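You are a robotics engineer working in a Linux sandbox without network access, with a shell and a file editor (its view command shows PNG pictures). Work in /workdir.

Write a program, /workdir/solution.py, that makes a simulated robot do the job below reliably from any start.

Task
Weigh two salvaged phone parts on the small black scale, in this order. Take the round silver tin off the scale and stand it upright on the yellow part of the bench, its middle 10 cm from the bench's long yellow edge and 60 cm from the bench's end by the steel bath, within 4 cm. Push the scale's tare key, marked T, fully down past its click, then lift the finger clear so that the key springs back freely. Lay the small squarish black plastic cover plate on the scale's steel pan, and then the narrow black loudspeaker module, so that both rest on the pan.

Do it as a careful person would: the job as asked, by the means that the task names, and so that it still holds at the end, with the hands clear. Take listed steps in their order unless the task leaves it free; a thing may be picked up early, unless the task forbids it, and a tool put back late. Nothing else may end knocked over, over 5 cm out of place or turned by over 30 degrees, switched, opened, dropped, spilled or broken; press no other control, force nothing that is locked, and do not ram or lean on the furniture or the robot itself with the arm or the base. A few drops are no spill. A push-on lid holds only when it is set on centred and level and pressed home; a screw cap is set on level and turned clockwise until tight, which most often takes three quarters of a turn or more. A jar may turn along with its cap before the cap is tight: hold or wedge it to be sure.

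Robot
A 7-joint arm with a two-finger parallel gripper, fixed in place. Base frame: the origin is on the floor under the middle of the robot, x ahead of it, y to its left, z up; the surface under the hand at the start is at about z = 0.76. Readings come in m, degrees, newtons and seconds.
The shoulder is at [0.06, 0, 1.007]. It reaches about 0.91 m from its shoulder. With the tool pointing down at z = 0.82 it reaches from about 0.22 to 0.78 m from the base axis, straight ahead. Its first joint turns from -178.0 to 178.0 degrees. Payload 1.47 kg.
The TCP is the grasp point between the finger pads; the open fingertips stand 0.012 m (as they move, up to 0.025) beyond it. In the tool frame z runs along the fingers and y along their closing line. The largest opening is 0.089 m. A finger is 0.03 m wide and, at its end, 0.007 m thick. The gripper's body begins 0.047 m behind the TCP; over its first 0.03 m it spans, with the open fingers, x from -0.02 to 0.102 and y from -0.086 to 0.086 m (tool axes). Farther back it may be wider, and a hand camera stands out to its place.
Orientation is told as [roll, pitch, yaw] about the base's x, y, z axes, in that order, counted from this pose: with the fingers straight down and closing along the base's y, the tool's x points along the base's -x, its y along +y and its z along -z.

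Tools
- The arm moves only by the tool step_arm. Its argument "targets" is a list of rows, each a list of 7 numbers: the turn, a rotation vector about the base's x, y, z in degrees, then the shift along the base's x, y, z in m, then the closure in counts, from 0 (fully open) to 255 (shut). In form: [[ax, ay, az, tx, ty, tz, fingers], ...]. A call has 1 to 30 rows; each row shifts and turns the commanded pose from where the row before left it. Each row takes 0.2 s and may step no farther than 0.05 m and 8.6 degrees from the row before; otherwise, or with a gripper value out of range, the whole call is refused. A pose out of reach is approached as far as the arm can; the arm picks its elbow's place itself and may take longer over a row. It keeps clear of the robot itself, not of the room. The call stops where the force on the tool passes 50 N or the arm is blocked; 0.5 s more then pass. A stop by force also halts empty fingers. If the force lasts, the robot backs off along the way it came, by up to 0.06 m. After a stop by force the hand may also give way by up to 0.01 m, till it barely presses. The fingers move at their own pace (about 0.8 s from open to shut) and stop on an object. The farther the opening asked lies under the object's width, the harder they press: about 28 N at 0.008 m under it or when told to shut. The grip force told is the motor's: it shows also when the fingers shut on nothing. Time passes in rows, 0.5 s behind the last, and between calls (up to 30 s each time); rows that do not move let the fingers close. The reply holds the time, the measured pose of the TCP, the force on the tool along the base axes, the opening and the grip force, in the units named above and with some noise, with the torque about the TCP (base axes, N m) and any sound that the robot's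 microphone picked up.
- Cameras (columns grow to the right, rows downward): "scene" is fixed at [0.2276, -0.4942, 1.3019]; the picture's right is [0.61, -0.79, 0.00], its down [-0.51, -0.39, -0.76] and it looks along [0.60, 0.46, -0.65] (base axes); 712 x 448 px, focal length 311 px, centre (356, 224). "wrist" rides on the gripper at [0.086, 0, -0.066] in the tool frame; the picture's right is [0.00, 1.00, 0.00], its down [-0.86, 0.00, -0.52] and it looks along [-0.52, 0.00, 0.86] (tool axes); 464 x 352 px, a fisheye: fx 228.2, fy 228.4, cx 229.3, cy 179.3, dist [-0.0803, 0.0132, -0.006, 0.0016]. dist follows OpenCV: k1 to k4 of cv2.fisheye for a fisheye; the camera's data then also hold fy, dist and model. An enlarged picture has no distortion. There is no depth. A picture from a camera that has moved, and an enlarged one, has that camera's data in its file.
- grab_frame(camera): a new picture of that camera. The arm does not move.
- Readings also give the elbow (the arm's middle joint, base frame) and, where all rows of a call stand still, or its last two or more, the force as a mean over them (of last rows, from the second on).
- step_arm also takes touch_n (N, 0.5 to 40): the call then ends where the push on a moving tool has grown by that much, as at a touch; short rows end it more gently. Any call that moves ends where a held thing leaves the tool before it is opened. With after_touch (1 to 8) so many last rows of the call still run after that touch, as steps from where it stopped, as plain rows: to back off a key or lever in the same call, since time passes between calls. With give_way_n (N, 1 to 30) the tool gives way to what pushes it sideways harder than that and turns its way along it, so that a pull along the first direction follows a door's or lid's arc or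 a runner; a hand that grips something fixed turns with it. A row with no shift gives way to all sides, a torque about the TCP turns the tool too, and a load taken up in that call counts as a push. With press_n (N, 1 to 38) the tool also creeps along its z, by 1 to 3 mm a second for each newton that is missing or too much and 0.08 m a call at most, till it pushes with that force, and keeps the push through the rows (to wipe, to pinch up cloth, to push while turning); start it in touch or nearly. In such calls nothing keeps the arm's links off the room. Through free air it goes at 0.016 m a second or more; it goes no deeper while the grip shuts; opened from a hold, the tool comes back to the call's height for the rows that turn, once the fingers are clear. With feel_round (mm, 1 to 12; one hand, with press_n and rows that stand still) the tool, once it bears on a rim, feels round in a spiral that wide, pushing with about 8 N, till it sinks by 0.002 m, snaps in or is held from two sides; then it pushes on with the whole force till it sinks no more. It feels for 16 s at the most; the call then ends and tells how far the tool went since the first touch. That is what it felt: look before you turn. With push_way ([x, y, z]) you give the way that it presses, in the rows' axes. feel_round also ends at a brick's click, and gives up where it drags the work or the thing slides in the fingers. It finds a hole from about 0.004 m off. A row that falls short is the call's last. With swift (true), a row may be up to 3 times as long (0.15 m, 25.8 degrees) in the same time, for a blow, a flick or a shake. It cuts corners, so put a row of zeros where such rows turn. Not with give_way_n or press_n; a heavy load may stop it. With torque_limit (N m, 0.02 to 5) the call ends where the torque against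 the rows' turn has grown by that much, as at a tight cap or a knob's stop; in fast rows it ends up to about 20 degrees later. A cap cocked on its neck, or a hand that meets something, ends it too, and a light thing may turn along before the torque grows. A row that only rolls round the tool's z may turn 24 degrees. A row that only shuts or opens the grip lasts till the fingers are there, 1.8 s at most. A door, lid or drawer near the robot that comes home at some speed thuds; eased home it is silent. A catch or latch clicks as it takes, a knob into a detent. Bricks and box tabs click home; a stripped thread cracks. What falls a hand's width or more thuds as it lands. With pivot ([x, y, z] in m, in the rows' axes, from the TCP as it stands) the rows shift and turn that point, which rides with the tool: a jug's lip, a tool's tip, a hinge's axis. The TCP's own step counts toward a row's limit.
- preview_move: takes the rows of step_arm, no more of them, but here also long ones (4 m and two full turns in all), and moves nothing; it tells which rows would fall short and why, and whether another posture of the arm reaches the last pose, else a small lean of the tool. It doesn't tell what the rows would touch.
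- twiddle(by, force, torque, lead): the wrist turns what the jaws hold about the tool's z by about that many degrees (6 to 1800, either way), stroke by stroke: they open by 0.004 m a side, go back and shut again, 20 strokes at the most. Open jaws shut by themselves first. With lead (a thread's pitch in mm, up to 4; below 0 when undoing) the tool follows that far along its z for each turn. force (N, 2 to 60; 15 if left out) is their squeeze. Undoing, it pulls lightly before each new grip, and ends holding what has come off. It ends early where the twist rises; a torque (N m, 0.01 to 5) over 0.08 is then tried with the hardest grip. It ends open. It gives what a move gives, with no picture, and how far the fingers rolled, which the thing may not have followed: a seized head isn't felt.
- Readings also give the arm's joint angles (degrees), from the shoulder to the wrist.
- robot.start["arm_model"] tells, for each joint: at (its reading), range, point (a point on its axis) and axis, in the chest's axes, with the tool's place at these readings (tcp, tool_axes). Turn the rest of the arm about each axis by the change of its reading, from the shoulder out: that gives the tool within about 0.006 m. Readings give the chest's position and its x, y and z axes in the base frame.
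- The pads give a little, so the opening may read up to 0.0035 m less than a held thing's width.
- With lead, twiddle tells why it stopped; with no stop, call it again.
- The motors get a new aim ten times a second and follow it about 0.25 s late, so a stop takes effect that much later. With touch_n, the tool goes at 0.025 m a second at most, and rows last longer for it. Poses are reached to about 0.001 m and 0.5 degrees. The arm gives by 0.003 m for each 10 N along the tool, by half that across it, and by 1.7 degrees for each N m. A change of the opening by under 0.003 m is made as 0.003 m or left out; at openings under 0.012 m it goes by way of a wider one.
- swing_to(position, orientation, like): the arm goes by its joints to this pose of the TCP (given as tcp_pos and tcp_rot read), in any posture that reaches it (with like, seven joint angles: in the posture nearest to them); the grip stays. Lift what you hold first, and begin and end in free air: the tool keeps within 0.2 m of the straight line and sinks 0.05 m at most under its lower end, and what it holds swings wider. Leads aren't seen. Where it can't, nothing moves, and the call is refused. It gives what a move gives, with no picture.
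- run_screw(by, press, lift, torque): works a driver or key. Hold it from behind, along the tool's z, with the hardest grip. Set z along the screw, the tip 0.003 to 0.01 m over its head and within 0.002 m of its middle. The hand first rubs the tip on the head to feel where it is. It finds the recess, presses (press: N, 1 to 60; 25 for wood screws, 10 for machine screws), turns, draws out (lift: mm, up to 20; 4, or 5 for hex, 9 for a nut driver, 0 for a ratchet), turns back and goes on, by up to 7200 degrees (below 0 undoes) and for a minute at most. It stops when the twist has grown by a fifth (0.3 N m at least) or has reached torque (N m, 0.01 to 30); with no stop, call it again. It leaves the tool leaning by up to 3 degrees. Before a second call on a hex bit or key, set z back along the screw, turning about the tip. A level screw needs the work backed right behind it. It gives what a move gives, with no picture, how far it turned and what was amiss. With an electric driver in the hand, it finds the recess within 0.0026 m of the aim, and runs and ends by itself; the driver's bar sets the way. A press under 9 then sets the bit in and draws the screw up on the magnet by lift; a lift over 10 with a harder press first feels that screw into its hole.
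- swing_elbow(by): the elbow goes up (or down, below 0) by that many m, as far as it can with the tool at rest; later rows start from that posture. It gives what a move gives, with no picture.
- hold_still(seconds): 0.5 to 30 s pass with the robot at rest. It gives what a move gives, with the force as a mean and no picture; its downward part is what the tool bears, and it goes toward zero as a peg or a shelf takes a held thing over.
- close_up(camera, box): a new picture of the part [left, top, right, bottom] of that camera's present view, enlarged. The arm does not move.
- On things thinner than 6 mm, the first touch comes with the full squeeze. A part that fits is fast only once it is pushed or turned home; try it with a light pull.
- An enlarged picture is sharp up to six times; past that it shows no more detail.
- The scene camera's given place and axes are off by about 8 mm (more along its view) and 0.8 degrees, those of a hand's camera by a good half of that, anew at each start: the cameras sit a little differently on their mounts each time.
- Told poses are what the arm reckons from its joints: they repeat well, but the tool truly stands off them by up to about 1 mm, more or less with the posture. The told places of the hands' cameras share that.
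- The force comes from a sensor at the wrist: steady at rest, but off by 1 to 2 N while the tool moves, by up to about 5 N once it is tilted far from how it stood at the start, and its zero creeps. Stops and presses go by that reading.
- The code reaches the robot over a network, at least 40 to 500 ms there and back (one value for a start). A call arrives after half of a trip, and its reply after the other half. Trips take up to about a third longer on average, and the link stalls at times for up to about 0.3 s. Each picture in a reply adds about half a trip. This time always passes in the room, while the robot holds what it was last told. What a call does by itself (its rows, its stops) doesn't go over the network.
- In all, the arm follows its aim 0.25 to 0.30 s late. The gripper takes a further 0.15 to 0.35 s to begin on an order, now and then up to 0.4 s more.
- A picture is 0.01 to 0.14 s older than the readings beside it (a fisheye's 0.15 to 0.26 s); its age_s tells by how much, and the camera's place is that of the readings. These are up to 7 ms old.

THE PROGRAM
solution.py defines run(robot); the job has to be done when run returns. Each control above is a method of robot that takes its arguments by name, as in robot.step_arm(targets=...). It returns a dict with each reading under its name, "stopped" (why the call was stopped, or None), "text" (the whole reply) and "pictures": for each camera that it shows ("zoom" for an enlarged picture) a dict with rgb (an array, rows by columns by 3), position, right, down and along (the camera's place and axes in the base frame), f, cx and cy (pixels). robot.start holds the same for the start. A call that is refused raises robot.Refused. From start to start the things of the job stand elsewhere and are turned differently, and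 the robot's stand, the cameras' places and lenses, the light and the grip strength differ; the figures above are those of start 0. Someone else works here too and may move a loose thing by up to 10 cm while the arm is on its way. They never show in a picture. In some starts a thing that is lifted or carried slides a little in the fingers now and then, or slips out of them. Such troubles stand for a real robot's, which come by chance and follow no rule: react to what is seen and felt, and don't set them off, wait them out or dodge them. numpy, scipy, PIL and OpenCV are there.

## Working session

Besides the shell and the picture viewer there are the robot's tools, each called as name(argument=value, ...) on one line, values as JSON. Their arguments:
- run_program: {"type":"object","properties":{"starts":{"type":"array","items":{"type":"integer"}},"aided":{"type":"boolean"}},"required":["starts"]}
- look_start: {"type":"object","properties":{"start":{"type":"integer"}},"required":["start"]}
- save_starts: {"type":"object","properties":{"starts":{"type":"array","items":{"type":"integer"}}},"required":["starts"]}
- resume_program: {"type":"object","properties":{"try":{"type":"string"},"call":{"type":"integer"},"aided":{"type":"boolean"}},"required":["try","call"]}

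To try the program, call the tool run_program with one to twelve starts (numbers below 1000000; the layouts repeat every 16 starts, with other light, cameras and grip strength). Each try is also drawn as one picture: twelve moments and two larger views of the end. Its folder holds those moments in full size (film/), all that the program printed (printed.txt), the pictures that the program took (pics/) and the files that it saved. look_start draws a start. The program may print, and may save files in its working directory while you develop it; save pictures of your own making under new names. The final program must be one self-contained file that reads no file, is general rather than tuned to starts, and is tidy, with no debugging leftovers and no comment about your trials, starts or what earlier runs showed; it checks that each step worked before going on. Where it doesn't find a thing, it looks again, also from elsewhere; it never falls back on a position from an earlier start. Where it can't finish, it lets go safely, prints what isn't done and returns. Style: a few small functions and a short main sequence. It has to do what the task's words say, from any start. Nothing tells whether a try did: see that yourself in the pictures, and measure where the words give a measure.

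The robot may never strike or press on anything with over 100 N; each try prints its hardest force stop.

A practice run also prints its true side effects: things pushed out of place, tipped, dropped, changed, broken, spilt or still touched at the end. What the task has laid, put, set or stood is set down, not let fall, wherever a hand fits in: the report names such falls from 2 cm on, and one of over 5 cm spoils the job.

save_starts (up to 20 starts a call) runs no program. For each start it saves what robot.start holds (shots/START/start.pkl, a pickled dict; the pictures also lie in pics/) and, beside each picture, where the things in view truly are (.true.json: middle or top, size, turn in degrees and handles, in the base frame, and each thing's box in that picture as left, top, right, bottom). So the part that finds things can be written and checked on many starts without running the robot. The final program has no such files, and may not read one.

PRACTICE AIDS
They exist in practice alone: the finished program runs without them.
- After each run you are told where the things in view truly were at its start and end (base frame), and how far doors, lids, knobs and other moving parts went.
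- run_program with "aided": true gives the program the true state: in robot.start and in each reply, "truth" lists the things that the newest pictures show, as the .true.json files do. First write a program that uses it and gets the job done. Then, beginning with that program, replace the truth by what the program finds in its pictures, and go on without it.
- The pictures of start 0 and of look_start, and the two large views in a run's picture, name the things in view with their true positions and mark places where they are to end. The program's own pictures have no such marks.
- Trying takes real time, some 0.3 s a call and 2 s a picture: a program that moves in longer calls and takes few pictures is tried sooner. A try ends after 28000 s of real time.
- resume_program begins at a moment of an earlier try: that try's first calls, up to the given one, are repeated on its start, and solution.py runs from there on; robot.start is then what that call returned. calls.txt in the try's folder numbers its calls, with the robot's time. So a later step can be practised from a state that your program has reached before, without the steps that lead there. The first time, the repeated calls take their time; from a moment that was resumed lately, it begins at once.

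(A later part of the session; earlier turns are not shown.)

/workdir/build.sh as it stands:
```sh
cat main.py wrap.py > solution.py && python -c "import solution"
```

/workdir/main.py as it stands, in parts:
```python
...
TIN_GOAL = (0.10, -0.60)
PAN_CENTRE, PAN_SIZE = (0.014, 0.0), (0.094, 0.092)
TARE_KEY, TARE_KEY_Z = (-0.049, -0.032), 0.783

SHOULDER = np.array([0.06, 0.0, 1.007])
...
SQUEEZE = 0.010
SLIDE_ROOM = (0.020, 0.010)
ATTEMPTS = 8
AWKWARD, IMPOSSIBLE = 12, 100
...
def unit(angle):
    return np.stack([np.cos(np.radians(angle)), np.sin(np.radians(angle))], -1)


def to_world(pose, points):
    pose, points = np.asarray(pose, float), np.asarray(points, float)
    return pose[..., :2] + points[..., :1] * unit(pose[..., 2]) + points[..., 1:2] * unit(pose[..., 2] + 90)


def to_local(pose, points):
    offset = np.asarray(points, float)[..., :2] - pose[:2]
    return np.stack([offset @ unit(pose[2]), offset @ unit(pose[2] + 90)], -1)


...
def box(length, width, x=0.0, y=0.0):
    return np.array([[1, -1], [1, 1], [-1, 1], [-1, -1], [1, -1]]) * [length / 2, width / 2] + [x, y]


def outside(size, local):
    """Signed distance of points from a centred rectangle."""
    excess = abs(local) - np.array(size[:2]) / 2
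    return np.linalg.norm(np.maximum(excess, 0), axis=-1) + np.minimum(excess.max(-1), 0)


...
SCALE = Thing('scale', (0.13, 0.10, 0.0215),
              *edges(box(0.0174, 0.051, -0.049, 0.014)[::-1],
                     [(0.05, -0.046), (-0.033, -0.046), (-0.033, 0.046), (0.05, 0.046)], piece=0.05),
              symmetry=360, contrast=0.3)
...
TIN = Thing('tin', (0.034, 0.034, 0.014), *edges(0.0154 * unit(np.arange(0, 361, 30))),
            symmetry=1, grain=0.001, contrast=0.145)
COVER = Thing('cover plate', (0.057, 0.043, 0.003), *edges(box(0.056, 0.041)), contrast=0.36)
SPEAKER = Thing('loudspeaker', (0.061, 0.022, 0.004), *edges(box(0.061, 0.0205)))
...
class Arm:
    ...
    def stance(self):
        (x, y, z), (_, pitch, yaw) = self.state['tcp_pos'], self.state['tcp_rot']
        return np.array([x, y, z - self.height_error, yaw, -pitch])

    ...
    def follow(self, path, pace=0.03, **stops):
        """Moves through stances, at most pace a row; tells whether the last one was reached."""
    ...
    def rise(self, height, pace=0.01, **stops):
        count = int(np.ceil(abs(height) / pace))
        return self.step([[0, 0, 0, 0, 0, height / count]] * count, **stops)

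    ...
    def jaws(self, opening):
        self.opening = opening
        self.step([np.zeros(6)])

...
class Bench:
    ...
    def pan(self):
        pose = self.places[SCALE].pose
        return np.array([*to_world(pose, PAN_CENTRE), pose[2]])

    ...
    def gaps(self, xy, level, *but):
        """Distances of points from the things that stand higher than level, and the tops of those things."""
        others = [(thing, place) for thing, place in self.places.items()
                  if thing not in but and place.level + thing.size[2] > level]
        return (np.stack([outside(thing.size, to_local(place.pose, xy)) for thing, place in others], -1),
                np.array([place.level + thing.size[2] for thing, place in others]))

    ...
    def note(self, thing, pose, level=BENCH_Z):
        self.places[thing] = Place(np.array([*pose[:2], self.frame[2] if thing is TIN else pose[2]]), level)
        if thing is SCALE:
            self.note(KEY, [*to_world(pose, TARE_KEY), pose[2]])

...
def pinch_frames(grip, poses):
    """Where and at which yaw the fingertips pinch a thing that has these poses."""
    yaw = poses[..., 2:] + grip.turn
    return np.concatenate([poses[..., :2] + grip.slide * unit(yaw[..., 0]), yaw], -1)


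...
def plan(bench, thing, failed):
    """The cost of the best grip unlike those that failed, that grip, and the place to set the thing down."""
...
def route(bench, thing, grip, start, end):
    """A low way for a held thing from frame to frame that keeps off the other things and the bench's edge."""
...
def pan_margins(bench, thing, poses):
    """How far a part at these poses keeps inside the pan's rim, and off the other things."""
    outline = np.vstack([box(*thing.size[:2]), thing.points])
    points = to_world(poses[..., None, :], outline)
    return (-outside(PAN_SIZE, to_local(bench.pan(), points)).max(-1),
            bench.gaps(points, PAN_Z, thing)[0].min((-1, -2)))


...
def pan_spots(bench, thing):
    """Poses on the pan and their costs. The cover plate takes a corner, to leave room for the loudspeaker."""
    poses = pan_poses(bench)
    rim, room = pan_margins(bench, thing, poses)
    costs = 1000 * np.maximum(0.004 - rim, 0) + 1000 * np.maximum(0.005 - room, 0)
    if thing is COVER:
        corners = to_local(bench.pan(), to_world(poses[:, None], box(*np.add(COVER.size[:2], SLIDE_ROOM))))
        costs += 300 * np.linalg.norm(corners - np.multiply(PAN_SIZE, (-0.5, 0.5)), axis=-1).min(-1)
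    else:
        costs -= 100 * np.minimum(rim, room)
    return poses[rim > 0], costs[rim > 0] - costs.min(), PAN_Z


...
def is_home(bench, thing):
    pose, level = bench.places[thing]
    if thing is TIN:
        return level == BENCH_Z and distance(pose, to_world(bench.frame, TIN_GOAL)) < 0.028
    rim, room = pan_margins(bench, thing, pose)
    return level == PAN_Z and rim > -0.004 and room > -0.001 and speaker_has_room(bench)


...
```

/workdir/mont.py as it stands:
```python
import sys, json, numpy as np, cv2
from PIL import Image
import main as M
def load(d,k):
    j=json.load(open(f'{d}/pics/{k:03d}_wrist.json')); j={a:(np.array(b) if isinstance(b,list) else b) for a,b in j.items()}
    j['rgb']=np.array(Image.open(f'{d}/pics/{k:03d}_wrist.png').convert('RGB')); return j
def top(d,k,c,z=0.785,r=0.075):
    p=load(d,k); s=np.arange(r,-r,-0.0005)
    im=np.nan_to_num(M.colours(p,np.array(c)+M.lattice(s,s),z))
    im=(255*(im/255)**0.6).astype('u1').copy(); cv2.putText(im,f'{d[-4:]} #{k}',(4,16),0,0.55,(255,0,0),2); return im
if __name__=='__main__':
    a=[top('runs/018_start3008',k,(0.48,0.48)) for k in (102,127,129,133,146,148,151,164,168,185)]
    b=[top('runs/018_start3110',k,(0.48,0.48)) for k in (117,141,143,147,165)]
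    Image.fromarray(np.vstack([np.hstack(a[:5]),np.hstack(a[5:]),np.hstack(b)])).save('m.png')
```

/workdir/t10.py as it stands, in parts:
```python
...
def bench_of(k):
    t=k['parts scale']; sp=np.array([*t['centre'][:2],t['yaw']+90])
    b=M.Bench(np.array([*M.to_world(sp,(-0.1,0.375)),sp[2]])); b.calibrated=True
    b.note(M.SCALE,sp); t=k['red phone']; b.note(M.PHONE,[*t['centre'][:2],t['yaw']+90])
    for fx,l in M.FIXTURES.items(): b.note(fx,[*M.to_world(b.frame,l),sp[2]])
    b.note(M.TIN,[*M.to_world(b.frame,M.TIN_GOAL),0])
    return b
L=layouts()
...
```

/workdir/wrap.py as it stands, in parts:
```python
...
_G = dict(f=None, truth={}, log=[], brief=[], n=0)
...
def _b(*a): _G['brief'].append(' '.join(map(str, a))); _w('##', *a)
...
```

```bash
cd /workdir && cat > t13.py <<'E'
from t10 import *
def place(b,th,k,rng,moved):
    n,off=('loudspeaker module',84.6) if th is M.SPEAKER else ('main board cover',11.5)
    pose=np.array([*k[n]['centre'][:2],k[n]['yaw']+off])
    while moved:
        p=pose+[*(M.unit(rng.uniform(0,360))*rng.uniform(0.04,0.1)),rng.uniform(-40,40)]
        if b.gaps(M.to_world(p,np.vstack([th.points,[[0,0]]])),M.BENCH_Z,th)[0].min()>0.005 and 0.035<M.to_local(b.frame,p)[0]<0.26: pose=p; break
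    b.note(th,pose)
def sim(a):
    seed,room=a; M.SLIDE_ROOM=room
    rng=np.random.default_rng(seed); s=sorted(L)[seed%len(L)]; b=bench_of(L[s])
    place(b,M.SPEAKER,L[s],rng,seed>=16); place(b,M.COVER,L[s],rng,seed>=16 and seed%3==0)
    c1,g,goal=M.plan(b,M.COVER,[]); p=goal.pose+[*(M.unit(goal.pose[2])*rng.choice([0,0,0,-0.007,0.007])),0]
    b.note(M.COVER,p,M.PAN_Z); home=M.is_home(b,M.COVER); loc=M.to_local(b.pan(),goal.pose)
    c2,g2,goal2=M.plan(b,M.SPEAKER,[])
    return c1,c2,home,*loc,*M.pan_margins(b,M.SPEAKER,goal2.pose)
if __name__=='__main__':
    print(len(L))
    for room in ((0.008,0.008),(0.014,0.010),(0.020,0.010)):
        with Pool(2) as p: R=np.array(p.map(sim,[(s,room) for s in range(160)]),float)
        B=[0,1,2,4,6,8,12,100,1e4]
        print(room,'cover',np.histogram(R[:,0],B)[0],'speaker',np.histogram(R[:,1],B)[0],'home',R[:,2].mean(),'loc',np.median(R[:,3:5],0),'margins min',R[:,5:].min(0),np.quantile(R[:,5:],0.1,axis=0))
        print('   natural',R[:16,1].round(1))
E
time python t13.py
```

```text
16
(0.008, 0.008) cover [147  13   0   0   0   0   0   0] speaker [69 64 14  4  3  4  1  1] home 1.0 loc [-0.014  0.02 ] margins min [0.005 0.009] [0.005 0.013]
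   natural [ 0.7  0.7  1.  21.9  1.2  4.8  0.8  1.   0.8  1.9  0.8  1.   1.1  1.   1.2  0.7]
(0.014, 0.01) cover [147  13   0   0   0   0   0   0] speaker [69 63 15  4  3  4  1  1] home 1.0 loc [-0.012  0.02 ] margins min [0.005 0.011] [0.005 0.013]
   natural [ 0.7  0.7  1.  21.9  1.2  4.8  0.8  1.   0.8  1.9  0.8  1.   1.1  1.   1.2  0.7]
(0.02, 0.01) cover [146  14   0   0   0   0   0   0] speaker [68 63 15  5  3  4  1  1] home 1.0 loc [-0.008  0.02 ] margins min [0.005 0.011] [0.005 0.013]
   natural [ 0.7  0.7  1.  21.9  1.2  4.8  0.8  1.   0.8  1.9  0.8  1.   1.1  1.   1.2  0.7]
real	3m26.124s
user	6m23.757s
sys	0m24.588s
```

```bash
cd /workdir && for d in runs/01*_start3 runs/0*_start19 runs/0*_start35 runs/0*_start51 runs/0*_start67; do [ -f $d/trace.txt ] && echo $d && grep -E "^plan loud|pick lou" $d/trace.txt | cut -c1-170; done; python - <<'E'
from mont import *
a=[top('runs/018_start3059',k,(0.33,0.60),z=0.764,r=0.12) for k in sorted(int(f.split('/')[-1][:3]) for f in __import__('glob').glob('runs/018_start3059/pics/*wrist.png') if 100<int(f.split('/')[-1][:3])<130)]
print(len(a)); Image.fromarray(np.hstack(a)).resize((len(a)*300,300)).save('m.png')
E
```

```text
runs/010_start19
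plan loudspeaker Grip(turn=270, slide=-0.00572, lean=18, width=0.061, spare=0.012) spot [0.032 0.01 ] 135 cpu0.1
## pick lou 0 w61 l18 s-6 
plan loudspeaker Grip(turn=180, slide=0.0, lean=0, width=0.022, spare=0.012) spot [-0.01 -0.03] 225 cpu0.2
## pick lou 1 w22 l0 s0 
runs/012_start35
runs/013_start35
plan loudspeaker Grip(turn=270, slide=-0.00572, lean=18, width=0.061, spare=0.012) spot [0.032 0.01 ] 135 cpu0.2
## pick lou 1 w61 l18 s-6 
plan loudspeaker Grip(turn=270, slide=-0.00286, lean=18, width=0.061, spare=0.012) spot [0.032 0.01 ] 135 cpu0.3
## pick lou 1 w61 l18 s-3 
runs/013_start51
runs/014_start51
plan loudspeaker Grip(turn=180, slide=0.01586, lean=-18, width=0.022, spare=0.012) spot [ 0.032 -0.01 ] 136 cpu0.3
## pick lou 1 w22 l-18 s16 
runs/015_start67
plan loudspeaker cost 19.9 Grip(turn=270, slide=-0.00572, lean=18, width=0.061, spare=0.012) spot [ 0.032 -0.01 ] 136 cpu0.3
plan loudspeaker cost 2.8 Grip(turn=270, slide=0.0, lean=0, width=0.061, spare=0.012) spot [ 0.004 -0.024] 46 cpu0.4
## pick lou 1 w61 l0 s0 
5
```

View /workdir/m.png

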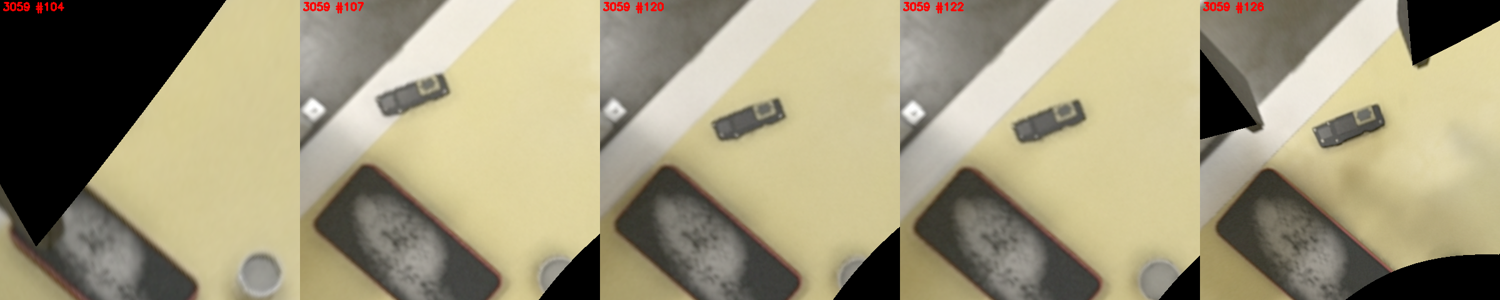

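```bash
cd /workdir && python - <<'E'
s=open('main.py').read()
s=s.replace("SLIDE_ROOM = (0.020, 0.010)\n","")
s=s.replace("box(*np.add(COVER.size[:2], SLIDE_ROOM))","box(*COVER_BERTH)")
s=s.replace("PAN_CENTRE, PAN_SIZE = (0.014, 0.0), (0.094, 0.092)\n","PAN_CENTRE, PAN_SIZE = (0.014, 0.0), (0.094, 0.092)\nCOVER_BERTH = (0.077, 0.053)\n")
s=s.replace('"""Poses on the pan and their costs. The cover plate takes a corner, to leave room for the loudspeaker."""','"""Poses on the pan and their costs. The cover plate\'s berth is a corner, to leave room for the loudspeaker."""')
open('main.py','w').write(s)
E
diff main_v3.py main.py; awk 'length>120{print FILENAME": "FNR": "length}' main.py; sh build.sh
```

```text
20a21
> COVER_BERTH = (0.077, 0.053)
650c651
<     """Poses on the pan and their costs. The cover plate takes a corner, to leave room for the loudspeaker."""
---
>     """Poses on the pan and their costs. The cover plate's berth is a corner, to leave room for the loudspeaker."""
655c656
<         corners = to_local(bench.pan(), to_world(poses[:, None], box(*COVER.size[:2])))
---
>         corners = to_local(bench.pan(), to_world(poses[:, None], box(*COVER_BERTH)))
673c674
<     return level == PAN_Z and rim > -0.002 and room > -0.001 and speaker_has_room(bench)
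---
>     return level == PAN_Z and rim > -0.004 and room > -0.001 and speaker_has_room(bench)
788c789,791
<         bring(arm, bench, thing)
---
>         left_at = bench.places[thing].pose
>         if distance(find(arm, bench, thing).pose, left_at) > 0.005:
>             bring(arm, bench, thing)
```

run_program(starts=[3008,3110,3059,1002,2159], aided=true)

```text
start 3008: the program ran to its end; ended at 192 s after 116 calls; force stops 0; side effects: none; picture: runs/019_start3008/film.png
truly, at the start (base frame, m): solder paste tin middle [0.484, 0.48, 0.789], turned 90.0 degrees; yellow bench top top [0.51, -0.3, 0.76], turned 90.0 degrees; tare key middle [0.421, 0.448, 0.781], slid to -0.0 (shut 0.0, open 0.002); main board cover middle [0.485, 0.111, 0.761], turned -134.0 degrees; scale pan top [0.484, 0.48, 0.782], turned 90.0 degrees; loudspeaker module middle [0.437, 0.383, 0.762], turned 89.0 degrees; parts scale middle [0.47, 0.48, 0.771], turned -90.0 degrees; red phone middle [0.57, 0.33, 0.764], turned 94.0 degrees
truly, at the end (base frame, m): solder paste tin middle [0.469, 0.255, 0.767], turned 82.0 degrees; yellow bench top top [0.51, -0.3, 0.76], turned 90.0 degrees; tare key middle [0.421, 0.448, 0.781], slid to -0.0 (shut 0.0, open 0.002); main board cover middle [0.477, 0.501, 0.783], turned -11.0 degrees; scale pan top [0.484, 0.48, 0.782], turned 90.0 degrees; loudspeaker module middle [0.475, 0.451, 0.784], turned 95.0 degrees; red phone middle [0.57, 0.33, 0.764], turned 94.0 degrees; parts scale middle [0.47, 0.48, 0.771], turned -90.0 degrees; bath start key middle [0.421, 0.658, 0.792], slid to -0.0 (shut 0.0, open 0.002)
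truly, parts that move: tare key slides from 0 (shut) to 2 (open) mm: -0 at the start, -0 to 1.5 on the way, -0 at the end; bath start key slides from 0 (shut) to 2 (open) mm: -0 at the start, -0 to -0 on the way, -0 at the end
Done.
survey scale at [  99. -374.] -0.1   | pick tin 0 w34 l0 s0  | pick tin 1 w34 l0 s0  | pick cov 1 w43 l0 s0  | pick lou 1 w22 l0 s0  t 192.3

start 3110: the program ran to its end; ended at 265 s after 146 calls; force stops 0; side effects: none; picture: runs/019_start3110/film.png
truly, at the start (base frame, m): solder paste tin middle [0.484, 0.48, 0.789], turned 90.0 degrees; yellow bench top top [0.51, -0.3, 0.76], turned 90.0 degrees; tare key middle [0.421, 0.448, 0.781], slid to -0.0 (shut 0.0, open 0.002); main board cover middle [0.629, 0.052, 0.761], turned 175.0 degrees; scale pan top [0.484, 0.48, 0.782], turned 90.0 degrees; loudspeaker module middle [0.608, 0.42, 0.762], turned 97.0 degrees; parts scale middle [0.47, 0.48, 0.771], turned -90.0 degrees; red phone middle [0.57, 0.33, 0.764], turned 94.0 degrees; bath start key middle [0.421, 0.658, 0.792], slid to -0.0 (shut 0.0, open 0.002)
truly, at the end (base frame, m): solder paste tin middle [0.472, 0.253, 0.767], turned -175.0 degrees; yellow bench top top [0.51, -0.3, 0.76], turned 90.0 degrees; tare key middle [0.421, 0.448, 0.781], slid to -0.0 (shut 0.0, open 0.002); main board cover middle [0.474, 0.499, 0.783], turned -11.0 degrees; scale pan top [0.484, 0.48, 0.782], turned 90.0 degrees; loudspeaker module middle [0.475, 0.45, 0.784], turned 95.0 degrees; red phone middle [0.57, 0.33, 0.764], turned 94.0 degrees; parts scale middle [0.47, 0.48, 0.771], turned -90.0 degrees; heat pad cord middle [0.852, 0.353, 0.771]; bath start key middle [0.421, 0.658, 0.792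], slid to -0.0 (shut 0.0, open 0.002)
truly, parts that move: tare key slides from 0 (shut) to 2 (open) mm: -0 at the start, -0 to 1.5 on the way, -0 at the end; bath start key slides from 0 (shut) to 2 (open) mm: -0 at the start, -0 to -0 on the way, -0 at the end
Done.
survey scale at [  98. -373.] -0.1   | pick tin 0 w34 l0 s0  | pick tin 1 w34 l-12 s0  | pick cov 1 w43 l0 s0  | STOP 82 stopped in row 21: the held thing left the tool | pick cov 1 w43 l0 s0  | STOP 97 stopped in row 8: the held thing left the tool | pick cov 1 w43 l0 s0  | pick lou 1 w22 l0 s0  t 264.5

start 3059: the program ran to its end; ended at 217 s after 124 calls; force stops 0; side effects: none; picture: runs/019_start3059/film.png
truly, at the start (base frame, m): solder paste tin middle [0.074, 0.682, 0.789], turned 135.0 degrees; yellow bench top top [0.643, 0.148, 0.76], turned 135.0 degrees; tare key middle [0.052, 0.614, 0.781], slid to -0.0 (shut 0.0, open 0.002); main board cover middle [0.379, 0.492, 0.761], turned -19.0 degrees; scale pan top [0.074, 0.682, 0.782], turned 135.0 degrees; loudspeaker module middle [0.371, 0.633, 0.762], turned 26.0 degrees; display panel middle [0.691, 0.435, 0.761], turned 136.0 degrees
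truly, at the end (base frame, m): solder paste tin middle [0.222, 0.51, 0.767], turned 135.0 degrees; yellow bench top top [0.643, 0.148, 0.76], turned 135.0 degrees; tare key middle [0.052, 0.615, 0.781], slid to -0.0 (shut 0.0, open 0.002); main board cover middle [0.052, 0.688, 0.783], turned 33.0 degrees; scale pan top [0.074, 0.682, 0.782], turned 135.0 degrees; loudspeaker module middle [0.093, 0.669, 0.784], turned -40.0 degrees; red phone middle [0.24, 0.636, 0.764], turned 139.0 degrees; parts scale middle [0.064, 0.672, 0.771], turned -45.0 degrees; heat pad plug middle [0.362, 0.8, 0.845], turned 135.0 degrees; heat pad cord middle [0.424, 0.852, 0.771]; bath start key middle [-0.097, 0.763, 0.792], slid to -0.0 (shut 0.0, open 0.002)
truly, parts that move: tare key slides from 0 (shut) to 2 (open) mm: -0 at the start, -0 to 1.5 on the way, -0 at the end; bath start key slides from 0 (shut) to 2 (open) mm: -0 at the start, -0 to -0 on the way, -0 at the end
Done.
survey scale at [ 100. -374.] 0.2   | pick tin 1 w34 l0 s0  | pick cov 1 w43 l0 s0  | plan_drag [[0.373, 0.637, 0.792, 400.085, 27.0], [0.348, 0.594, 0.792, 400.085, 27.0]]  | pick lou 1 w61 l3 s0  t 216.6

start 1002: the program ran to its end; ended at 192 s after 109 calls; force stops 0; side effects: none; picture: runs/019_start1002/film.png
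truly, at the start (base frame, m): solder paste tin middle [0.109, 0.717, 0.789], turned 135.0 degrees; tare key middle [0.087, 0.65, 0.781], slid to -0.0 (shut 0.0, open 0.002); main board cover middle [0.444, 0.317, 0.761], turned 94.0 degrees; scale pan top [0.109, 0.717, 0.782], turned 135.0 degrees; loudspeaker module middle [0.309, 0.412, 0.762], turned 107.0 degrees; red phone middle [0.276, 0.672, 0.764], turned 139.0 degrees; parts scale middle [0.099, 0.707, 0.771], turned -45.0 degrees
truly, at the end (base frame, m): solder paste tin middle [0.256, 0.55, 0.767], turned 135.0 degrees; yellow bench top top [0.679, 0.184, 0.76], turned 135.0 degrees; tare key middle [0.087, 0.65, 0.781], slid to -0.0 (shut 0.0, open 0.002); main board cover middle [0.091, 0.729, 0.783], turned -146.0 degrees; scale pan top [0.109, 0.717, 0.782], turned 135.0 degrees; loudspeaker module middle [0.125, 0.695, 0.784], turned 140.0 degrees; red phone middle [0.276, 0.672, 0.764], turned 139.0 degrees; parts scale middle [0.099, 0.707, 0.771], turned -45.0 degrees; heat pad plug middle [0.397, 0.836, 0.845], turned 135.0 degrees; battery charger plug middle [0.298, 0.935, 0.845], turned 135.0 degrees; heat pad cord middle [0.459, 0.887, 0.771]; bath start key middle [-0.061, 0.798, 0.792], slid to -0.0 (shut 0.0, open 0.002)
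truly, parts that move: tare key slides from 0 (shut) to 2 (open) mm: -0 at the start, -0 to 1.5 on the way, -0 at the end; bath start key slides from 0 (shut) to 2 (open) mm: -0 at the start, -0 to -0 on the way, -0 at the end
Done.
survey scale at [ 100. -378.] -0.1   | pick tin 1 w34 l6 s0  | pick cov 1 w43 l9 s0  | pick lou 1 w22 l0 s0  t 191.5

start 2159: the program ran to its end; ended at 209 s after 127 calls; force stops 0; side effects: none; picture: runs/019_start2159/film.png
truly, at the start (base frame, m): solder paste tin middle [0.484, 0.48, 0.789], turned 90.0 degrees; yellow bench top top [0.51, -0.3, 0.76], turned 90.0 degrees; main board cover middle [0.536, 0.108, 0.761], turned 114.0 degrees; scale pan top [0.484, 0.48, 0.782], turned 90.0 degrees; loudspeaker module middle [0.424, 0.376, 0.762], turned -107.0 degrees; parts scale middle [0.47, 0.48, 0.771], turned -90.0 degrees
truly, at the end (base frame, m): solder paste tin middle [0.469, 0.26, 0.767], turned 90.0 degrees; yellow bench top top [0.51, -0.3, 0.76], turned 90.0 degrees; tare key middle [0.421, 0.448, 0.781], slid to -0.0 (shut 0.0, open 0.002); main board cover middle [0.477, 0.502, 0.783], turned 170.0 degrees; scale pan top [0.484, 0.48, 0.782], turned 90.0 degrees; loudspeaker module middle [0.477, 0.453, 0.784], turned -85.0 degrees; red phone middle [0.57, 0.33, 0.764], turned 94.0 degrees; parts scale middle [0.47, 0.48, 0.771], turned -90.0 degrees; heat pad plug middle [0.772, 0.36, 0.845], turned 90.0 degrees; bath start key middle [0.421, 0.658, 0.792], slid to -0.0 (shut 0.0, open 0.002); heat pad cord middle [0.852, 0.353, 0.771]
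truly, parts that move: tare key slides from 0 (shut) to 2 (open) mm: -0 at the start, -0 to 1.5 on the way, -0 at the end; bath start key slides from 0 (shut) to 2 (open) mm: -0 at the start, -0 to -0 on the way, -0 at the end
Done.
survey scale at [  99. -379.] -0.3   | pick tin 1 w34 l0 s0  | pick cov 1 w43 l0 s0  | STOP 76 stopped in row 11: the held thing left the tool | pick cov 1 w43 l0 s0  | pick lou 1 w22 l0 s0  t 208.6
```

```bash
cd /workdir && cat > edge_patch.py <<'E'
_sd = set_down
_WHICH = (TIN, COVER, SPEAKER)
def set_down(arm, bench, thing, grip, goal):
    done = bench.__dict__.setdefault('_dropped', set())
    if thing in done or thing not in _WHICH:
        return _sd(arm, bench, thing, grip, goal)
    done.add(thing)
    start, end = pinch_frames(grip, bench.places[thing].pose), pinch_frames(grip, goal.pose)
    path = route(bench, thing, grip, start, end)
    path[:, 3] = np.unwrap(path[:, 3], period=360)
    t = np.linspace(0, len(path) - 1, 600)
    dense = np.column_stack([np.interp(t, np.arange(len(path)), c) for c in path.T])
    d = np.random.default_rng().uniform(0.001, 0.012)
    g = outside(SCALE.size, to_local(bench.places[SCALE].pose, dense[:, :2] - (path[0, :2] - start[:2])))
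    k = np.argmax(g > d) if thing is TIN else np.argmax(g < d)
    arm.rise(0.005); arm.follow(np.vstack([path[:int(t[k]) + 1], dense[k]]), pace=0.01)
    arm.jaws(grip.width + 0.012)
    _b('DROP', thing.name[:3], round(d * 1000), _G['n'])
    bench.note(thing, [*arm.stance[:2], goal.pose[2]], goal.level)
E
cat main.py wrap.py edge_patch.py > solution.py && python -c "import solution"
```

```text
(no output)
```

run_program(starts=[80,81,84,85], aided=true)

```text
start 80: the program ran to its end; ended at 127 s after 78 calls; force stops 0; side effects: solder paste tipped; picture: runs/020_start80/film.png
truly, at the start (base frame, m): solder paste tin middle [0.484, 0.48, 0.789], turned 90.0 degrees; yellow bench top top [0.51, -0.3, 0.76], turned 90.0 degrees; tare key middle [0.421, 0.448, 0.781], slid to -0.0 (shut 0.0, open 0.002); main board cover middle [0.485, 0.111, 0.761], turned -134.0 degrees; scale pan top [0.484, 0.48, 0.782], turned 90.0 degrees; loudspeaker module middle [0.437, 0.383, 0.762], turned 89.0 degrees; parts scale middle [0.47, 0.48, 0.771], turned -90.0 degrees; red phone middle [0.57, 0.33, 0.764], turned 94.0 degrees; bath start key middle [0.421, 0.658, 0.792], slid to -0.0 (shut 0.0, open 0.002); ultrasonic bath middle [0.48, 0.71, 0.818], turned -90.0 degrees
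truly, at the end (base frame, m): solder paste tin middle [0.506, 0.421, 0.778], turned 88.0 degrees; yellow bench top top [0.51, -0.3, 0.76], turned 90.0 degrees; tare key middle [0.421, 0.448, 0.781], slid to -0.0 (shut 0.0, open 0.002); main board cover middle [0.485, 0.111, 0.761], turned -134.0 degrees; scale pan top [0.484, 0.48, 0.782], turned 90.0 degrees; loudspeaker module middle [0.437, 0.383, 0.762], turned 89.0 degrees; board depth camera middle [0.742, -0.344, 0.763], turned 90.0 degrees; old battery middle [0.791, -0.568, 0.762], turned 90.0 degrees; board main camera middle [0.752, -0.343, 0.763], turned 90.0 degrees; clamp jaw middle [0.814, -0.495, 0.782], turned to -0.4 degrees (shut -17.0, open 30.0); spring clamp middle [0.806, -0.496, 0.767], turned -86.0 degrees; phone main board middle [0.768, -0.314, 0.761], turned 90.0 degrees; wide tissue pad middle [0.842, -0.479, 0.777], its own corners [[0.861, -0.505, 0.777], [0.846, -0.451, 0.777], [0.828, -0.452, 0.777], [0.83, -0.508, 0.777]], 100% lying open; clamp jaw middle [0.877, -0.523, 0.782], turned to -0.4 degrees (shut -17.0, open 30.0); small label middle [0.866, -0.419, 0.76], turned 74.0 degrees; clamped phone middle [0.881, -0.489, 0.772], turned 90.0 degrees
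truly, parts that move: tare key slides from 0 (shut) to 2 (open) mm: -0 at the start, -0 to -0 on the way, -0 at the end; bath start key slides from 0 (shut) to 2 (open) mm: -0 at the start, -0 to -0 on the way, -0 at the end; clamp jaw turns from -17 (shut) to 30 (open) degrees: -0.4 at the start, -0.4 to -0.4 on the way, -0.4 at the end; clamp jaw turns from -17 (shut) to 30 (open) degrees: -0.4 at the start, -0.4 to -0.4 on the way, -0.4 at the end; clamp jaw turns from -17 (shut) to 30 (open) degrees: -0.4 at the start, -0.4 to -0.4 on the way, -0.4 at the end; clamp jaw turns from -17 (shut) to 30 (open) degrees: -0.4 at the start, -0.4 to -0.4 on the way, -0.4 at the end; pull ring turns from -18 (shut) to 194 (open) degrees: -0.3 at the start, -0.3 to -0.3 on the way, -0.3 at the end
Stopped: the tin was not found. Not done: stand the tin on the bench; tare the scale; lay the cover plate on the pan; lay the loudspeaker on the pan; confirm that all is still in place.
survey scale at [ 100. -376.] -0.0   | pick tin 1 w34 l0 s0  | DROP tin 7 41 t 126.5

start 81: the program ran to its end; ended at 203 s after 110 calls; force stops 0; side effects: solder paste tipped; picture: runs/020_start81/film.png
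truly, at the start (base frame, m): solder paste tin middle [0.074, 0.682, 0.789], turned 135.0 degrees; yellow bench top top [0.643, 0.148, 0.76], turned 135.0 degrees; tare key middle [0.052, 0.614, 0.781], slid to -0.0 (shut 0.0, open 0.002); main board cover middle [0.481, 0.323, 0.761], turned -81.0 degrees; scale pan top [0.074, 0.682, 0.782], turned 135.0 degrees; loudspeaker module middle [0.346, 0.534, 0.762], turned -81.0 degrees; red phone middle [0.24, 0.636, 0.764], turned 139.0 degrees; parts scale middle [0.064, 0.672, 0.771], turned -45.0 degrees
truly, at the end (base frame, m): solder paste tin middle [0.088, 0.599, 0.777], turned -139.0 degrees; yellow bench top top [0.643, 0.148, 0.76], turned 135.0 degrees; tare key middle [0.052, 0.614, 0.781], slid to -0.0 (shut 0.0, open 0.002); main board cover middle [0.481, 0.323, 0.761], turned -81.0 degrees; scale pan top [0.074, 0.682, 0.782], turned 135.0 degrees; loudspeaker module middle [0.346, 0.534, 0.762], turned -81.0 degrees; parts scale middle [0.064, 0.672, 0.771], turned -45.0 degrees; red phone middle [0.24, 0.636, 0.764], turned 139.0 degrees; bath start key middle [-0.097, 0.763, 0.792], slid to -0.0 (shut 0.0, open 0.002); ultrasonic bath middle [-0.092, 0.841, 0.818], turned -45.0 degrees; battery charger plug middle [0.263, 0.899, 0.845], turned 135.0 degrees; heat pad plug middle [0.362, 0.8, 0.845], turned 135.0 degrees; ultrasonic bath cord middle [0.0, 0.947, 0.772]; ultrasonic bath plug middle [0.048, 0.996, 0.845], turned -45.0 degrees; soldering station plug middle [0.157, 1.005, 0.845], turned 135.0 degrees
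truly, parts that move: tare key slides from 0 (shut) to 2 (open) mm: -0 at the start, -0 to -0 on the way, -0 at the end; bath start key slides from 0 (shut) to 2 (open) mm: -0 at the start, -0 to -0 on the way, -0 at the end
Stopped: the tin did not get to its place. Not done: stand the tin on the bench; tare the scale; lay the cover plate on the pan; lay the loudspeaker on the pan; confirm that all is still in place.
survey scale at [ 101. -374.] -0.0   | pick tin 0 w34 l0 s0  | pick tin 1 w34 l-12 s0  | DROP tin 9 50 | WRONG 56 tin [0.15, 'b0.94', 0.1] err [-10.8   7.9] 4.0 z [0.753, 0.802] tilt 87 | WRONG 59 tin [0.17, 'b0.92', 0.43, 'b0.94'] err [-18.3  16.5] 4.0 z [0.753, 0.802] tilt 87 | pick tin 0 w34 l15 s0  | WRONG 65 tin [0.18, 'b0.94', 0.1] err [-9.7  7.9] 4.0 z [0.753, 0.802] tilt 87 | WRONG 68 tin [0.19, 'b0.94', 0.4, 'b0.98'] err [-18.   16.4] 4.0 z [0.753, 0.802] tilt 87 | pick tin 0 w34 l15 s0  | WRONG 74 tin [0.18, 'b0.90', 0.11] err [-10.1   7.6] 4.0 z [0.753, 0.802] tilt 87 | WRONG 77 tin [0.19, 'b0.92', 0.39, 'b0.96'] err [-18.2  16.3] 4.0 z [0.753, 0.802] tilt 87 | pick tin 0 w34 l15  t 202.6

start 84: the program ran to its end; ended at 142 s after 76 calls; force stops 0; side effects: solder paste tipped; picture: runs/020_start84/film.png
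truly, at the start (base frame, m): solder paste tin middle [0.484, 0.48, 0.789], turned 90.0 degrees; yellow bench top top [0.51, -0.3, 0.76], turned 90.0 degrees; tare key middle [0.421, 0.448, 0.781], slid to -0.0 (shut 0.0, open 0.002); main board cover middle [0.41, 0.094, 0.761], turned -54.0 degrees; scale pan top [0.484, 0.48, 0.782], turned 90.0 degrees; loudspeaker module middle [0.515, 0.19, 0.762], turned 137.0 degrees; red phone middle [0.57, 0.33, 0.764], turned 94.0 degrees; parts scale middle [0.47, 0.48, 0.771], turned -90.0 degrees
truly, at the end (base frame, m): solder paste tin middle [0.467, 0.421, 0.778], turned 86.0 degrees; yellow bench top top [0.51, -0.3, 0.76], turned 90.0 degrees; tare key middle [0.421, 0.448, 0.781], slid to -0.0 (shut 0.0, open 0.002); main board cover middle [0.41, 0.094, 0.761], turned -54.0 degrees; scale pan top [0.484, 0.48, 0.782], turned 90.0 degrees; loudspeaker module middle [0.515, 0.19, 0.762], turned 137.0 degrees; board depth camera middle [0.742, -0.344, 0.763], turned 90.0 degrees; board main camera middle [0.752, -0.343, 0.763], turned 90.0 degrees; old battery middle [0.791, -0.568, 0.762], turned 90.0 degrees; clamp jaw middle [0.814, -0.495, 0.782], turned to -0.4 degrees (shut -17.0, open 30.0); spring clamp middle [0.806, -0.496, 0.767], turned -86.0 degrees; phone main board middle [0.768, -0.314, 0.761], turned 90.0 degrees; wide tissue pad middle [0.842, -0.479, 0.777], its own corners [[0.861, -0.505, 0.777], [0.846, -0.451, 0.777], [0.828, -0.452, 0.777], [0.83, -0.508, 0.777]], 100% lying open; clamp jaw middle [0.877, -0.523, 0.782], turned to -0.4 degrees (shut -17.0, open 30.0); small label middle [0.866, -0.419, 0.76], turned 74.0 degrees; clamped phone middle [0.881, -0.489, 0.772], turned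 90.0 degrees
truly, parts that move: tare key slides from 0 (shut) to 2 (open) mm: -0 at the start, -0 to -0 on the way, -0 at the end; bath start key slides from 0 (shut) to 2 (open) mm: -0 at the start, -0 to -0 on the way, -0 at the end; clamp jaw turns from -17 (shut) to 30 (open) degrees: -0.4 at the start, -0.4 to -0.4 on the way, -0.4 at the end; clamp jaw turns from -17 (shut) to 30 (open) degrees: -0.4 at the start, -0.4 to -0.4 on the way, -0.4 at the end; clamp jaw turns from -17 (shut) to 30 (open) degrees: -0.4 at the start, -0.4 to -0.4 on the way, -0.4 at the end; clamp jaw turns from -17 (shut) to 30 (open) degrees: -0.4 at the start, -0.4 to -0.4 on the way, -0.4 at the end; pull ring turns from -18 (shut) to 194 (open) degrees: -0.3 at the start, -0.3 to -0.3 on the way, -0.3 at the end
Stopped: the tin was not found. Not done: stand the tin on the bench; tare the scale; lay the cover plate on the pan; lay the loudspeaker on the pan; confirm that all is still in place.
survey scale at [  99. -372.] -0.0   | pick tin 1 w34 l0 s0  | DROP tin 6 41 t 140.8

start 85: the program ran to its end; ended at 204 s after 102 calls; force stops 0; side effects: solder paste tipped; picture: runs/020_start85/film.png
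truly, at the start (base frame, m): solder paste tin middle [0.109, 0.717, 0.789], turned 135.0 degrees; yellow bench top top [0.679, 0.184, 0.76], turned 135.0 degrees; tare key middle [0.087, 0.65, 0.781], slid to -0.0 (shut 0.0, open 0.002); main board cover middle [0.395, 0.374, 0.761], turned 162.0 degrees; scale pan top [0.109, 0.717, 0.782], turned 135.0 degrees; loudspeaker module middle [0.292, 0.583, 0.762], turned 25.0 degrees
truly, at the end (base frame, m): solder paste tin middle [0.14, 0.656, 0.776], turned 134.0 degrees; tare key middle [0.087, 0.65, 0.781], slid to -0.0 (shut 0.0, open 0.002); main board cover middle [0.395, 0.374, 0.761], turned 162.0 degrees; scale pan top [0.109, 0.717, 0.782], turned 135.0 degrees; loudspeaker module middle [0.292, 0.583, 0.762], turned 25.0 degrees; parts scale middle [0.099, 0.707, 0.771], turned -45.0 degrees; red phone middle [0.276, 0.672, 0.764], turned 139.0 degrees; bath start key middle [-0.061, 0.798, 0.792], slid to -0.0 (shut 0.0, open 0.002); ultrasonic bath middle [-0.057, 0.877, 0.818], turned -45.0 degrees; battery charger plug middle [0.298, 0.935, 0.845], turned 135.0 degrees; ultrasonic bath cord middle [0.036, 0.983, 0.772]; ultrasonic bath plug middle [0.084, 1.031, 0.845], turned -45.0 degrees; soldering station plug middle [0.192, 1.041, 0.845], turned 135.0 degrees
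truly, parts that move: tare key slides from 0 (shut) to 2 (open) mm: -0 at the start, -0 to -0 on the way, -0 at the end; bath start key slides from 0 (shut) to 2 (open) mm: -0 at the start, -0 to -0 on the way, -0 at the end
Stopped: the tin did not get to its place. Not done: stand the tin on the bench; tare the scale; lay the cover plate on the pan; lay the loudspeaker on the pan; confirm that all is still in place.
survey scale at [  99. -378.] 0.1   | pick tin 1 w34 l6 s0  | DROP tin 10 39 | pick tin 0 w34 l9 s0  | pick tin 0 w34 l12 s0  | pick tin 0 w34 l12 s0  | pick tin 0 w34 l12 s0  | pick tin 0 w34 l12 s0  | pick tin 0 w34 l12 s0  | pick tin 0 w34 l0 s0  t 203.2
```

```bash
cd /workdir && sed -i 's/_WHICH = (TIN, COVER, SPEAKER)/_WHICH = (COVER, SPEAKER)/; s/uniform(0.001, 0.012)/uniform(0.001, 0.02)/' edge_patch.py && cat main.py wrap.py edge_patch.py > solution.py && python -c "import solution"; grep -h -B3 "left the tool" runs/0*/trace.txt | grep "left the tool" | sed -E 's/.*step_ ([0-9]+).*stopped in row ([0-9]+).*/\2\/\1/' | tr '\n' ' '; ls runs/0*/trace.txt | wc -l
```

```text
13/30 ## STOP 84 stopped in row 13: the held thing left the tool; the command 6/30 ## STOP 82 stopped in row 6: the held thing left the tool 26/30 ## STOP 71 stopped in row 26: the held thing left the tool 12/30 ## STOP 79 stopped in row 12: the held thing left the tool 6/30 ## STOP 89 stopped in row 6: the held thing left the tool 9/30 ## STOP 78 stopped in row 9: the held thing left the tool 1/1 ## STOP 92 stopped in row 1: the held thing left the tool 7/30 ## STOP 106 stopped in row 7: the held thing left the tool 29/30 ## STOP 73 stopped in row 29: the held thing left the tool 18/30 ## STOP 97 stopped in row 18: the held thing left the tool 1/1 ## STOP 84 stopped in row 1: the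 held thing left the tool 11/30 ## STOP 76 stopped in row 11: the held thing left the tool 21/30 ## STOP 82 stopped in row 21: the held thing left the tool 8/30 ## STOP 97 stopped in row 8: the held thing left the tool 61
```

run_program(starts=[80,81,84,85], aided=true)

```text
start 80: the program ran to its end; ended at 264 s after 141 calls; force stops 0; side effects: none; picture: runs/021_start80/film.png
truly, at the start (base frame, m): solder paste tin middle [0.484, 0.48, 0.789], turned 90.0 degrees; yellow bench top top [0.51, -0.3, 0.76], turned 90.0 degrees; tare key middle [0.421, 0.448, 0.781], slid to -0.0 (shut 0.0, open 0.002); main board cover middle [0.485, 0.111, 0.761], turned -134.0 degrees; scale pan top [0.484, 0.48, 0.782], turned 90.0 degrees; loudspeaker module middle [0.437, 0.383, 0.762], turned 89.0 degrees; parts scale middle [0.47, 0.48, 0.771], turned -90.0 degrees; red phone middle [0.57, 0.33, 0.764], turned 94.0 degrees; bath start key middle [0.421, 0.658, 0.792], slid to -0.0 (shut 0.0, open 0.002); ultrasonic bath middle [0.48, 0.71, 0.818], turned -90.0 degrees
truly, at the end (base frame, m): solder paste tin middle [0.471, 0.257, 0.767], turned 90.0 degrees; yellow bench top top [0.51, -0.3, 0.76], turned 90.0 degrees; tare key middle [0.421, 0.448, 0.781], slid to -0.0 (shut 0.0, open 0.002); main board cover middle [0.464, 0.488, 0.783], turned 79.0 degrees; scale pan top [0.484, 0.48, 0.782], turned 90.0 degrees; loudspeaker module middle [0.509, 0.483, 0.784], turned -175.0 degrees; red phone middle [0.57, 0.33, 0.764], turned 94.0 degrees; parts scale middle [0.47, 0.48, 0.771], turned -90.0 degrees; bath start key middle [0.421, 0.658, 0.792], slid to -0.0 (shut 0.0, open 0.002)
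truly, parts that move: tare key slides from 0 (shut) to 2 (open) mm: -0 at the start, -0 to 1.5 on the way, -0 at the end; bath start key slides from 0 (shut) to 2 (open) mm: -0 at the start, -0 to -0 on the way, -0 at the end
Done.
survey scale at [  98. -378.] 0.1   | pick tin 1 w34 l0 s0  | pick cov 1 w43 l0 s0  | DROP cov 10 77 | pick cov 1 w57 l-6 s0  | pick lou 1 w22 l0 s0  | DROP lou 11 114 | pick lou 1 w61 l12 s6  t 263.1

start 81: the program ran to its end; ended at 214 s after 119 calls; force stops 0; side effects: none; picture: runs/021_start81/film.png
truly, at the start (base frame, m): solder paste tin middle [0.074, 0.682, 0.789], turned 135.0 degrees; yellow bench top top [0.643, 0.148, 0.76], turned 135.0 degrees; tare key middle [0.052, 0.614, 0.781], slid to -0.0 (shut 0.0, open 0.002); main board cover middle [0.481, 0.323, 0.761], turned -81.0 degrees; scale pan top [0.074, 0.682, 0.782], turned 135.0 degrees; loudspeaker module middle [0.346, 0.534, 0.762], turned -81.0 degrees; red phone middle [0.24, 0.636, 0.764], turned 139.0 degrees; parts scale middle [0.064, 0.672, 0.771], turned -45.0 degrees
truly, at the end (base frame, m): solder paste tin middle [0.222, 0.513, 0.767], turned 134.0 degrees; yellow bench top top [0.643, 0.148, 0.76], turned 135.0 degrees; tare key middle [0.052, 0.615, 0.781], slid to -0.0 (shut 0.0, open 0.002); main board cover middle [0.098, 0.612, 0.772], turned 33.0 degrees; scale pan top [0.074, 0.682, 0.782], turned 135.0 degrees; loudspeaker module middle [0.346, 0.534, 0.762], turned -81.0 degrees; board depth camera middle [0.839, 0.281, 0.763], turned 135.0 degrees; board main camera middle [0.845, 0.289, 0.763], turned 135.0 degrees; phone main board middle [0.836, 0.321, 0.761], turned 135.0 degrees; clamp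 jaw middle [0.996, 0.225, 0.782], turned to -0.4 degrees (shut -17.0, open 30.0); old battery middle [1.032, 0.157, 0.762], turned 135.0 degrees; spring clamp middle [0.991, 0.219, 0.767], turned -42.0 degrees; wide tissue pad middle [1.005, 0.257, 0.777], its own corners [[1.037, 0.252, 0.777], [0.988, 0.279, 0.777], [0.976, 0.266, 0.777], [1.017, 0.227, 0.777]], 100% lying open; small label middle [0.98, 0.315, 0.76], turned 119.0 degrees; clamp jaw middle [1.061, 0.25, 0.782], turned to -0.4 degrees (shut -17.0, open 30.0); clamped phone middle [1.04, 0.277, 0.772], turned 135.0 degrees
truly, parts that move: tare key slides from 0 (shut) to 2 (open) mm: -0 at the start, -0 to 1.5 on the way, -0 at the end; bath start key slides from 0 (shut) to 2 (open) mm: -0 at the start, -0 to -0 on the way, -0 at the end; pull ring turns from -18 (shut) to 194 (open) degrees: -0.3 at the start, -0.3 to -0.3 on the way, -0.3 at the end; clamp jaw turns from -17 (shut) to 30 (open) degrees: -0.4 at the start, -0.4 to -0.4 on the way, -0.4 at the end; clamp jaw turns from -17 (shut) to 30 (open) degrees: -0.4 at the start, -0.4 to -0.4 on the way, -0.4 at the end; clamp jaw turns from -17 (shut) to 30 (open) degrees: -0.4 at the start, -0.4 to -0.4 on the way, -0.4 at the end; clamp jaw turns from -17 (shut) to 30 (open) degrees: -0.4 at the start, -0.4 to -0.4 on the way, -0.4 at the end
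Stopped: the cover plate was not found. Not done: lay the cover plate on the pan; lay the loudspeaker on the pan; confirm that all is still in place.
survey scale at [ 100. -375.] -0.0   | pick tin 0 w34 l0 s0  | pick tin 1 w34 l3 s0  | pick cov 1 w43 l0 s0  | DROP cov 1 84 t 213.6

start 84: the program ran to its end; ended at 320 s after 151 calls; force stops 0; side effects: none; picture: runs/021_start84/film.png
truly, at the start (base frame, m): solder paste tin middle [0.484, 0.48, 0.789], turned 90.0 degrees; yellow bench top top [0.51, -0.3, 0.76], turned 90.0 degrees; tare key middle [0.421, 0.448, 0.781], slid to -0.0 (shut 0.0, open 0.002); main board cover middle [0.41, 0.094, 0.761], turned -54.0 degrees; scale pan top [0.484, 0.48, 0.782], turned 90.0 degrees; loudspeaker module middle [0.515, 0.19, 0.762], turned 137.0 degrees; red phone middle [0.57, 0.33, 0.764], turned 94.0 degrees; parts scale middle [0.47, 0.48, 0.771], turned -90.0 degrees
truly, at the end (base frame, m): solder paste tin middle [0.472, 0.253, 0.767], turned 89.0 degrees; yellow bench top top [0.51, -0.3, 0.76], turned 90.0 degrees; tare key middle [0.421, 0.448, 0.781], slid to -0.0 (shut 0.0, open 0.002); main board cover middle [0.468, 0.499, 0.783], turned -12.0 degrees; scale pan top [0.484, 0.48, 0.782], turned 90.0 degrees; loudspeaker module middle [0.478, 0.457, 0.784], turned 87.0 degrees; red phone middle [0.57, 0.33, 0.764], turned 94.0 degrees; parts scale middle [0.47, 0.48, 0.771], turned -90.0 degrees; heat pad cord middle [0.852, 0.353, 0.771]; bath start key middle [0.421, 0.658, 0.792], slid to -0.0 (shut 0.0, open 0.002)
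truly, parts that move: tare key slides from 0 (shut) to 2 (open) mm: -0 at the start, -0 to 1.5 on the way, -0 at the end; bath start key slides from 0 (shut) to 2 (open) mm: -0 at the start, -0 to -0 on the way, -0 at the end
Done.
survey scale at [  97. -374.] 0.0   | pick tin 1 w34 l0 s0  | pick cov 1 w43 l0 s0  | STOP 77 stopped in row 8: the held thing left the tool | DROP cov 17 78 | pick cov 1 w43 l0 s0  | pick lou 1 w22 l0 s0  | DROP lou 2 117 | pick lou 0 w61 l15 s0  | pick lou 1 w61 l9 s3  t 319.0

start 85: the program ran to its end; ended at 444 s after 207 calls; force stops 0; side effects: none; picture: runs/021_start85/film.png
truly, at the start (base frame, m): solder paste tin middle [0.109, 0.717, 0.789], turned 135.0 degrees; yellow bench top top [0.679, 0.184, 0.76], turned 135.0 degrees; tare key middle [0.087, 0.65, 0.781], slid to -0.0 (shut 0.0, open 0.002); main board cover middle [0.395, 0.374, 0.761], turned 162.0 degrees; scale pan top [0.109, 0.717, 0.782], turned 135.0 degrees; loudspeaker module middle [0.292, 0.583, 0.762], turned 25.0 degrees
truly, at the end (base frame, m): solder paste tin middle [0.249, 0.544, 0.767], turned 142.0 degrees; tare key middle [0.087, 0.65, 0.781], slid to -0.0 (shut 0.0, open 0.002); main board cover middle [0.087, 0.709, 0.783], turned -55.0 degrees; scale pan top [0.109, 0.718, 0.782], turned 135.0 degrees; loudspeaker module middle [0.168, 0.671, 0.773], turned 50.0 degrees; parts scale middle [0.099, 0.708, 0.771], turned -45.0 degrees; red phone middle [0.276, 0.672, 0.764], turned 139.0 degrees; bath start key middle [-0.061, 0.798, 0.792], slid to -0.0 (shut 0.0, open 0.002); battery charger plug middle [0.298, 0.935, 0.845], turned 135.0 degrees; ultrasonic bath middle [-0.057, 0.877, 0.818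], turned -45.0 degrees; ultrasonic bath plug middle [0.084, 1.031, 0.845], turned -45.0 degrees; ultrasonic bath cord middle [0.036, 0.983, 0.772]; soldering station plug middle [0.192, 1.041, 0.845], turned 135.0 degrees; soldering station cord middle [0.241, 1.079, 0.774]
truly, parts that move: tare key slides from 0 (shut) to 2 (open) mm: -0 at the start, -0 to 1.5 on the way, -0 at the end; bath start key slides from 0 (shut) to 2 (open) mm: -0 at the start, -0 to -0 on the way, -0 at the end
Stopped: the loudspeaker did not get to its place. Not done: lay the loudspeaker on the pan; confirm that all is still in place.
survey scale at [  99. -378.] 0.1   | pick tin 0 w34 l6 s0  | pick tin 1 w34 l0 s0  | pick cov 1 w43 l9 s0  | DROP cov 5 86 | pick cov 0 w57 l6 s0  | pick cov 0 w57 l3 s6  | pick cov 0 w57 l6 s0  | pick cov 0 w57 l15 s-6  | pick cov 1 w57 l6 s11  | pick lou 1 w22 l-9 s8  | DROP lou 14 151 | pick lou 0 w22 l-9 s8  | pick lou 0 w22 l-9 s16  | pick lou 0 w22 l-9 s8  | pick lou 0 w22 l-9 s16  | plan_drag [[0.167, 0.674, 0.788, 397.493, 0.0], [0.167, 0.624, 0.788, 397.493, 0.0]]  | plan_drag [[0.168, 0.675, 0.788, 397.15, 0.0], [0.168, 0.625, 0.788, 397.15, 0.0]]  | plan_drag [[0.167, 0.674, 0.788, 388.392, 0.0], [0.167, 0.624, 0.788, 388.392, 0.0]]  t 443.4
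```

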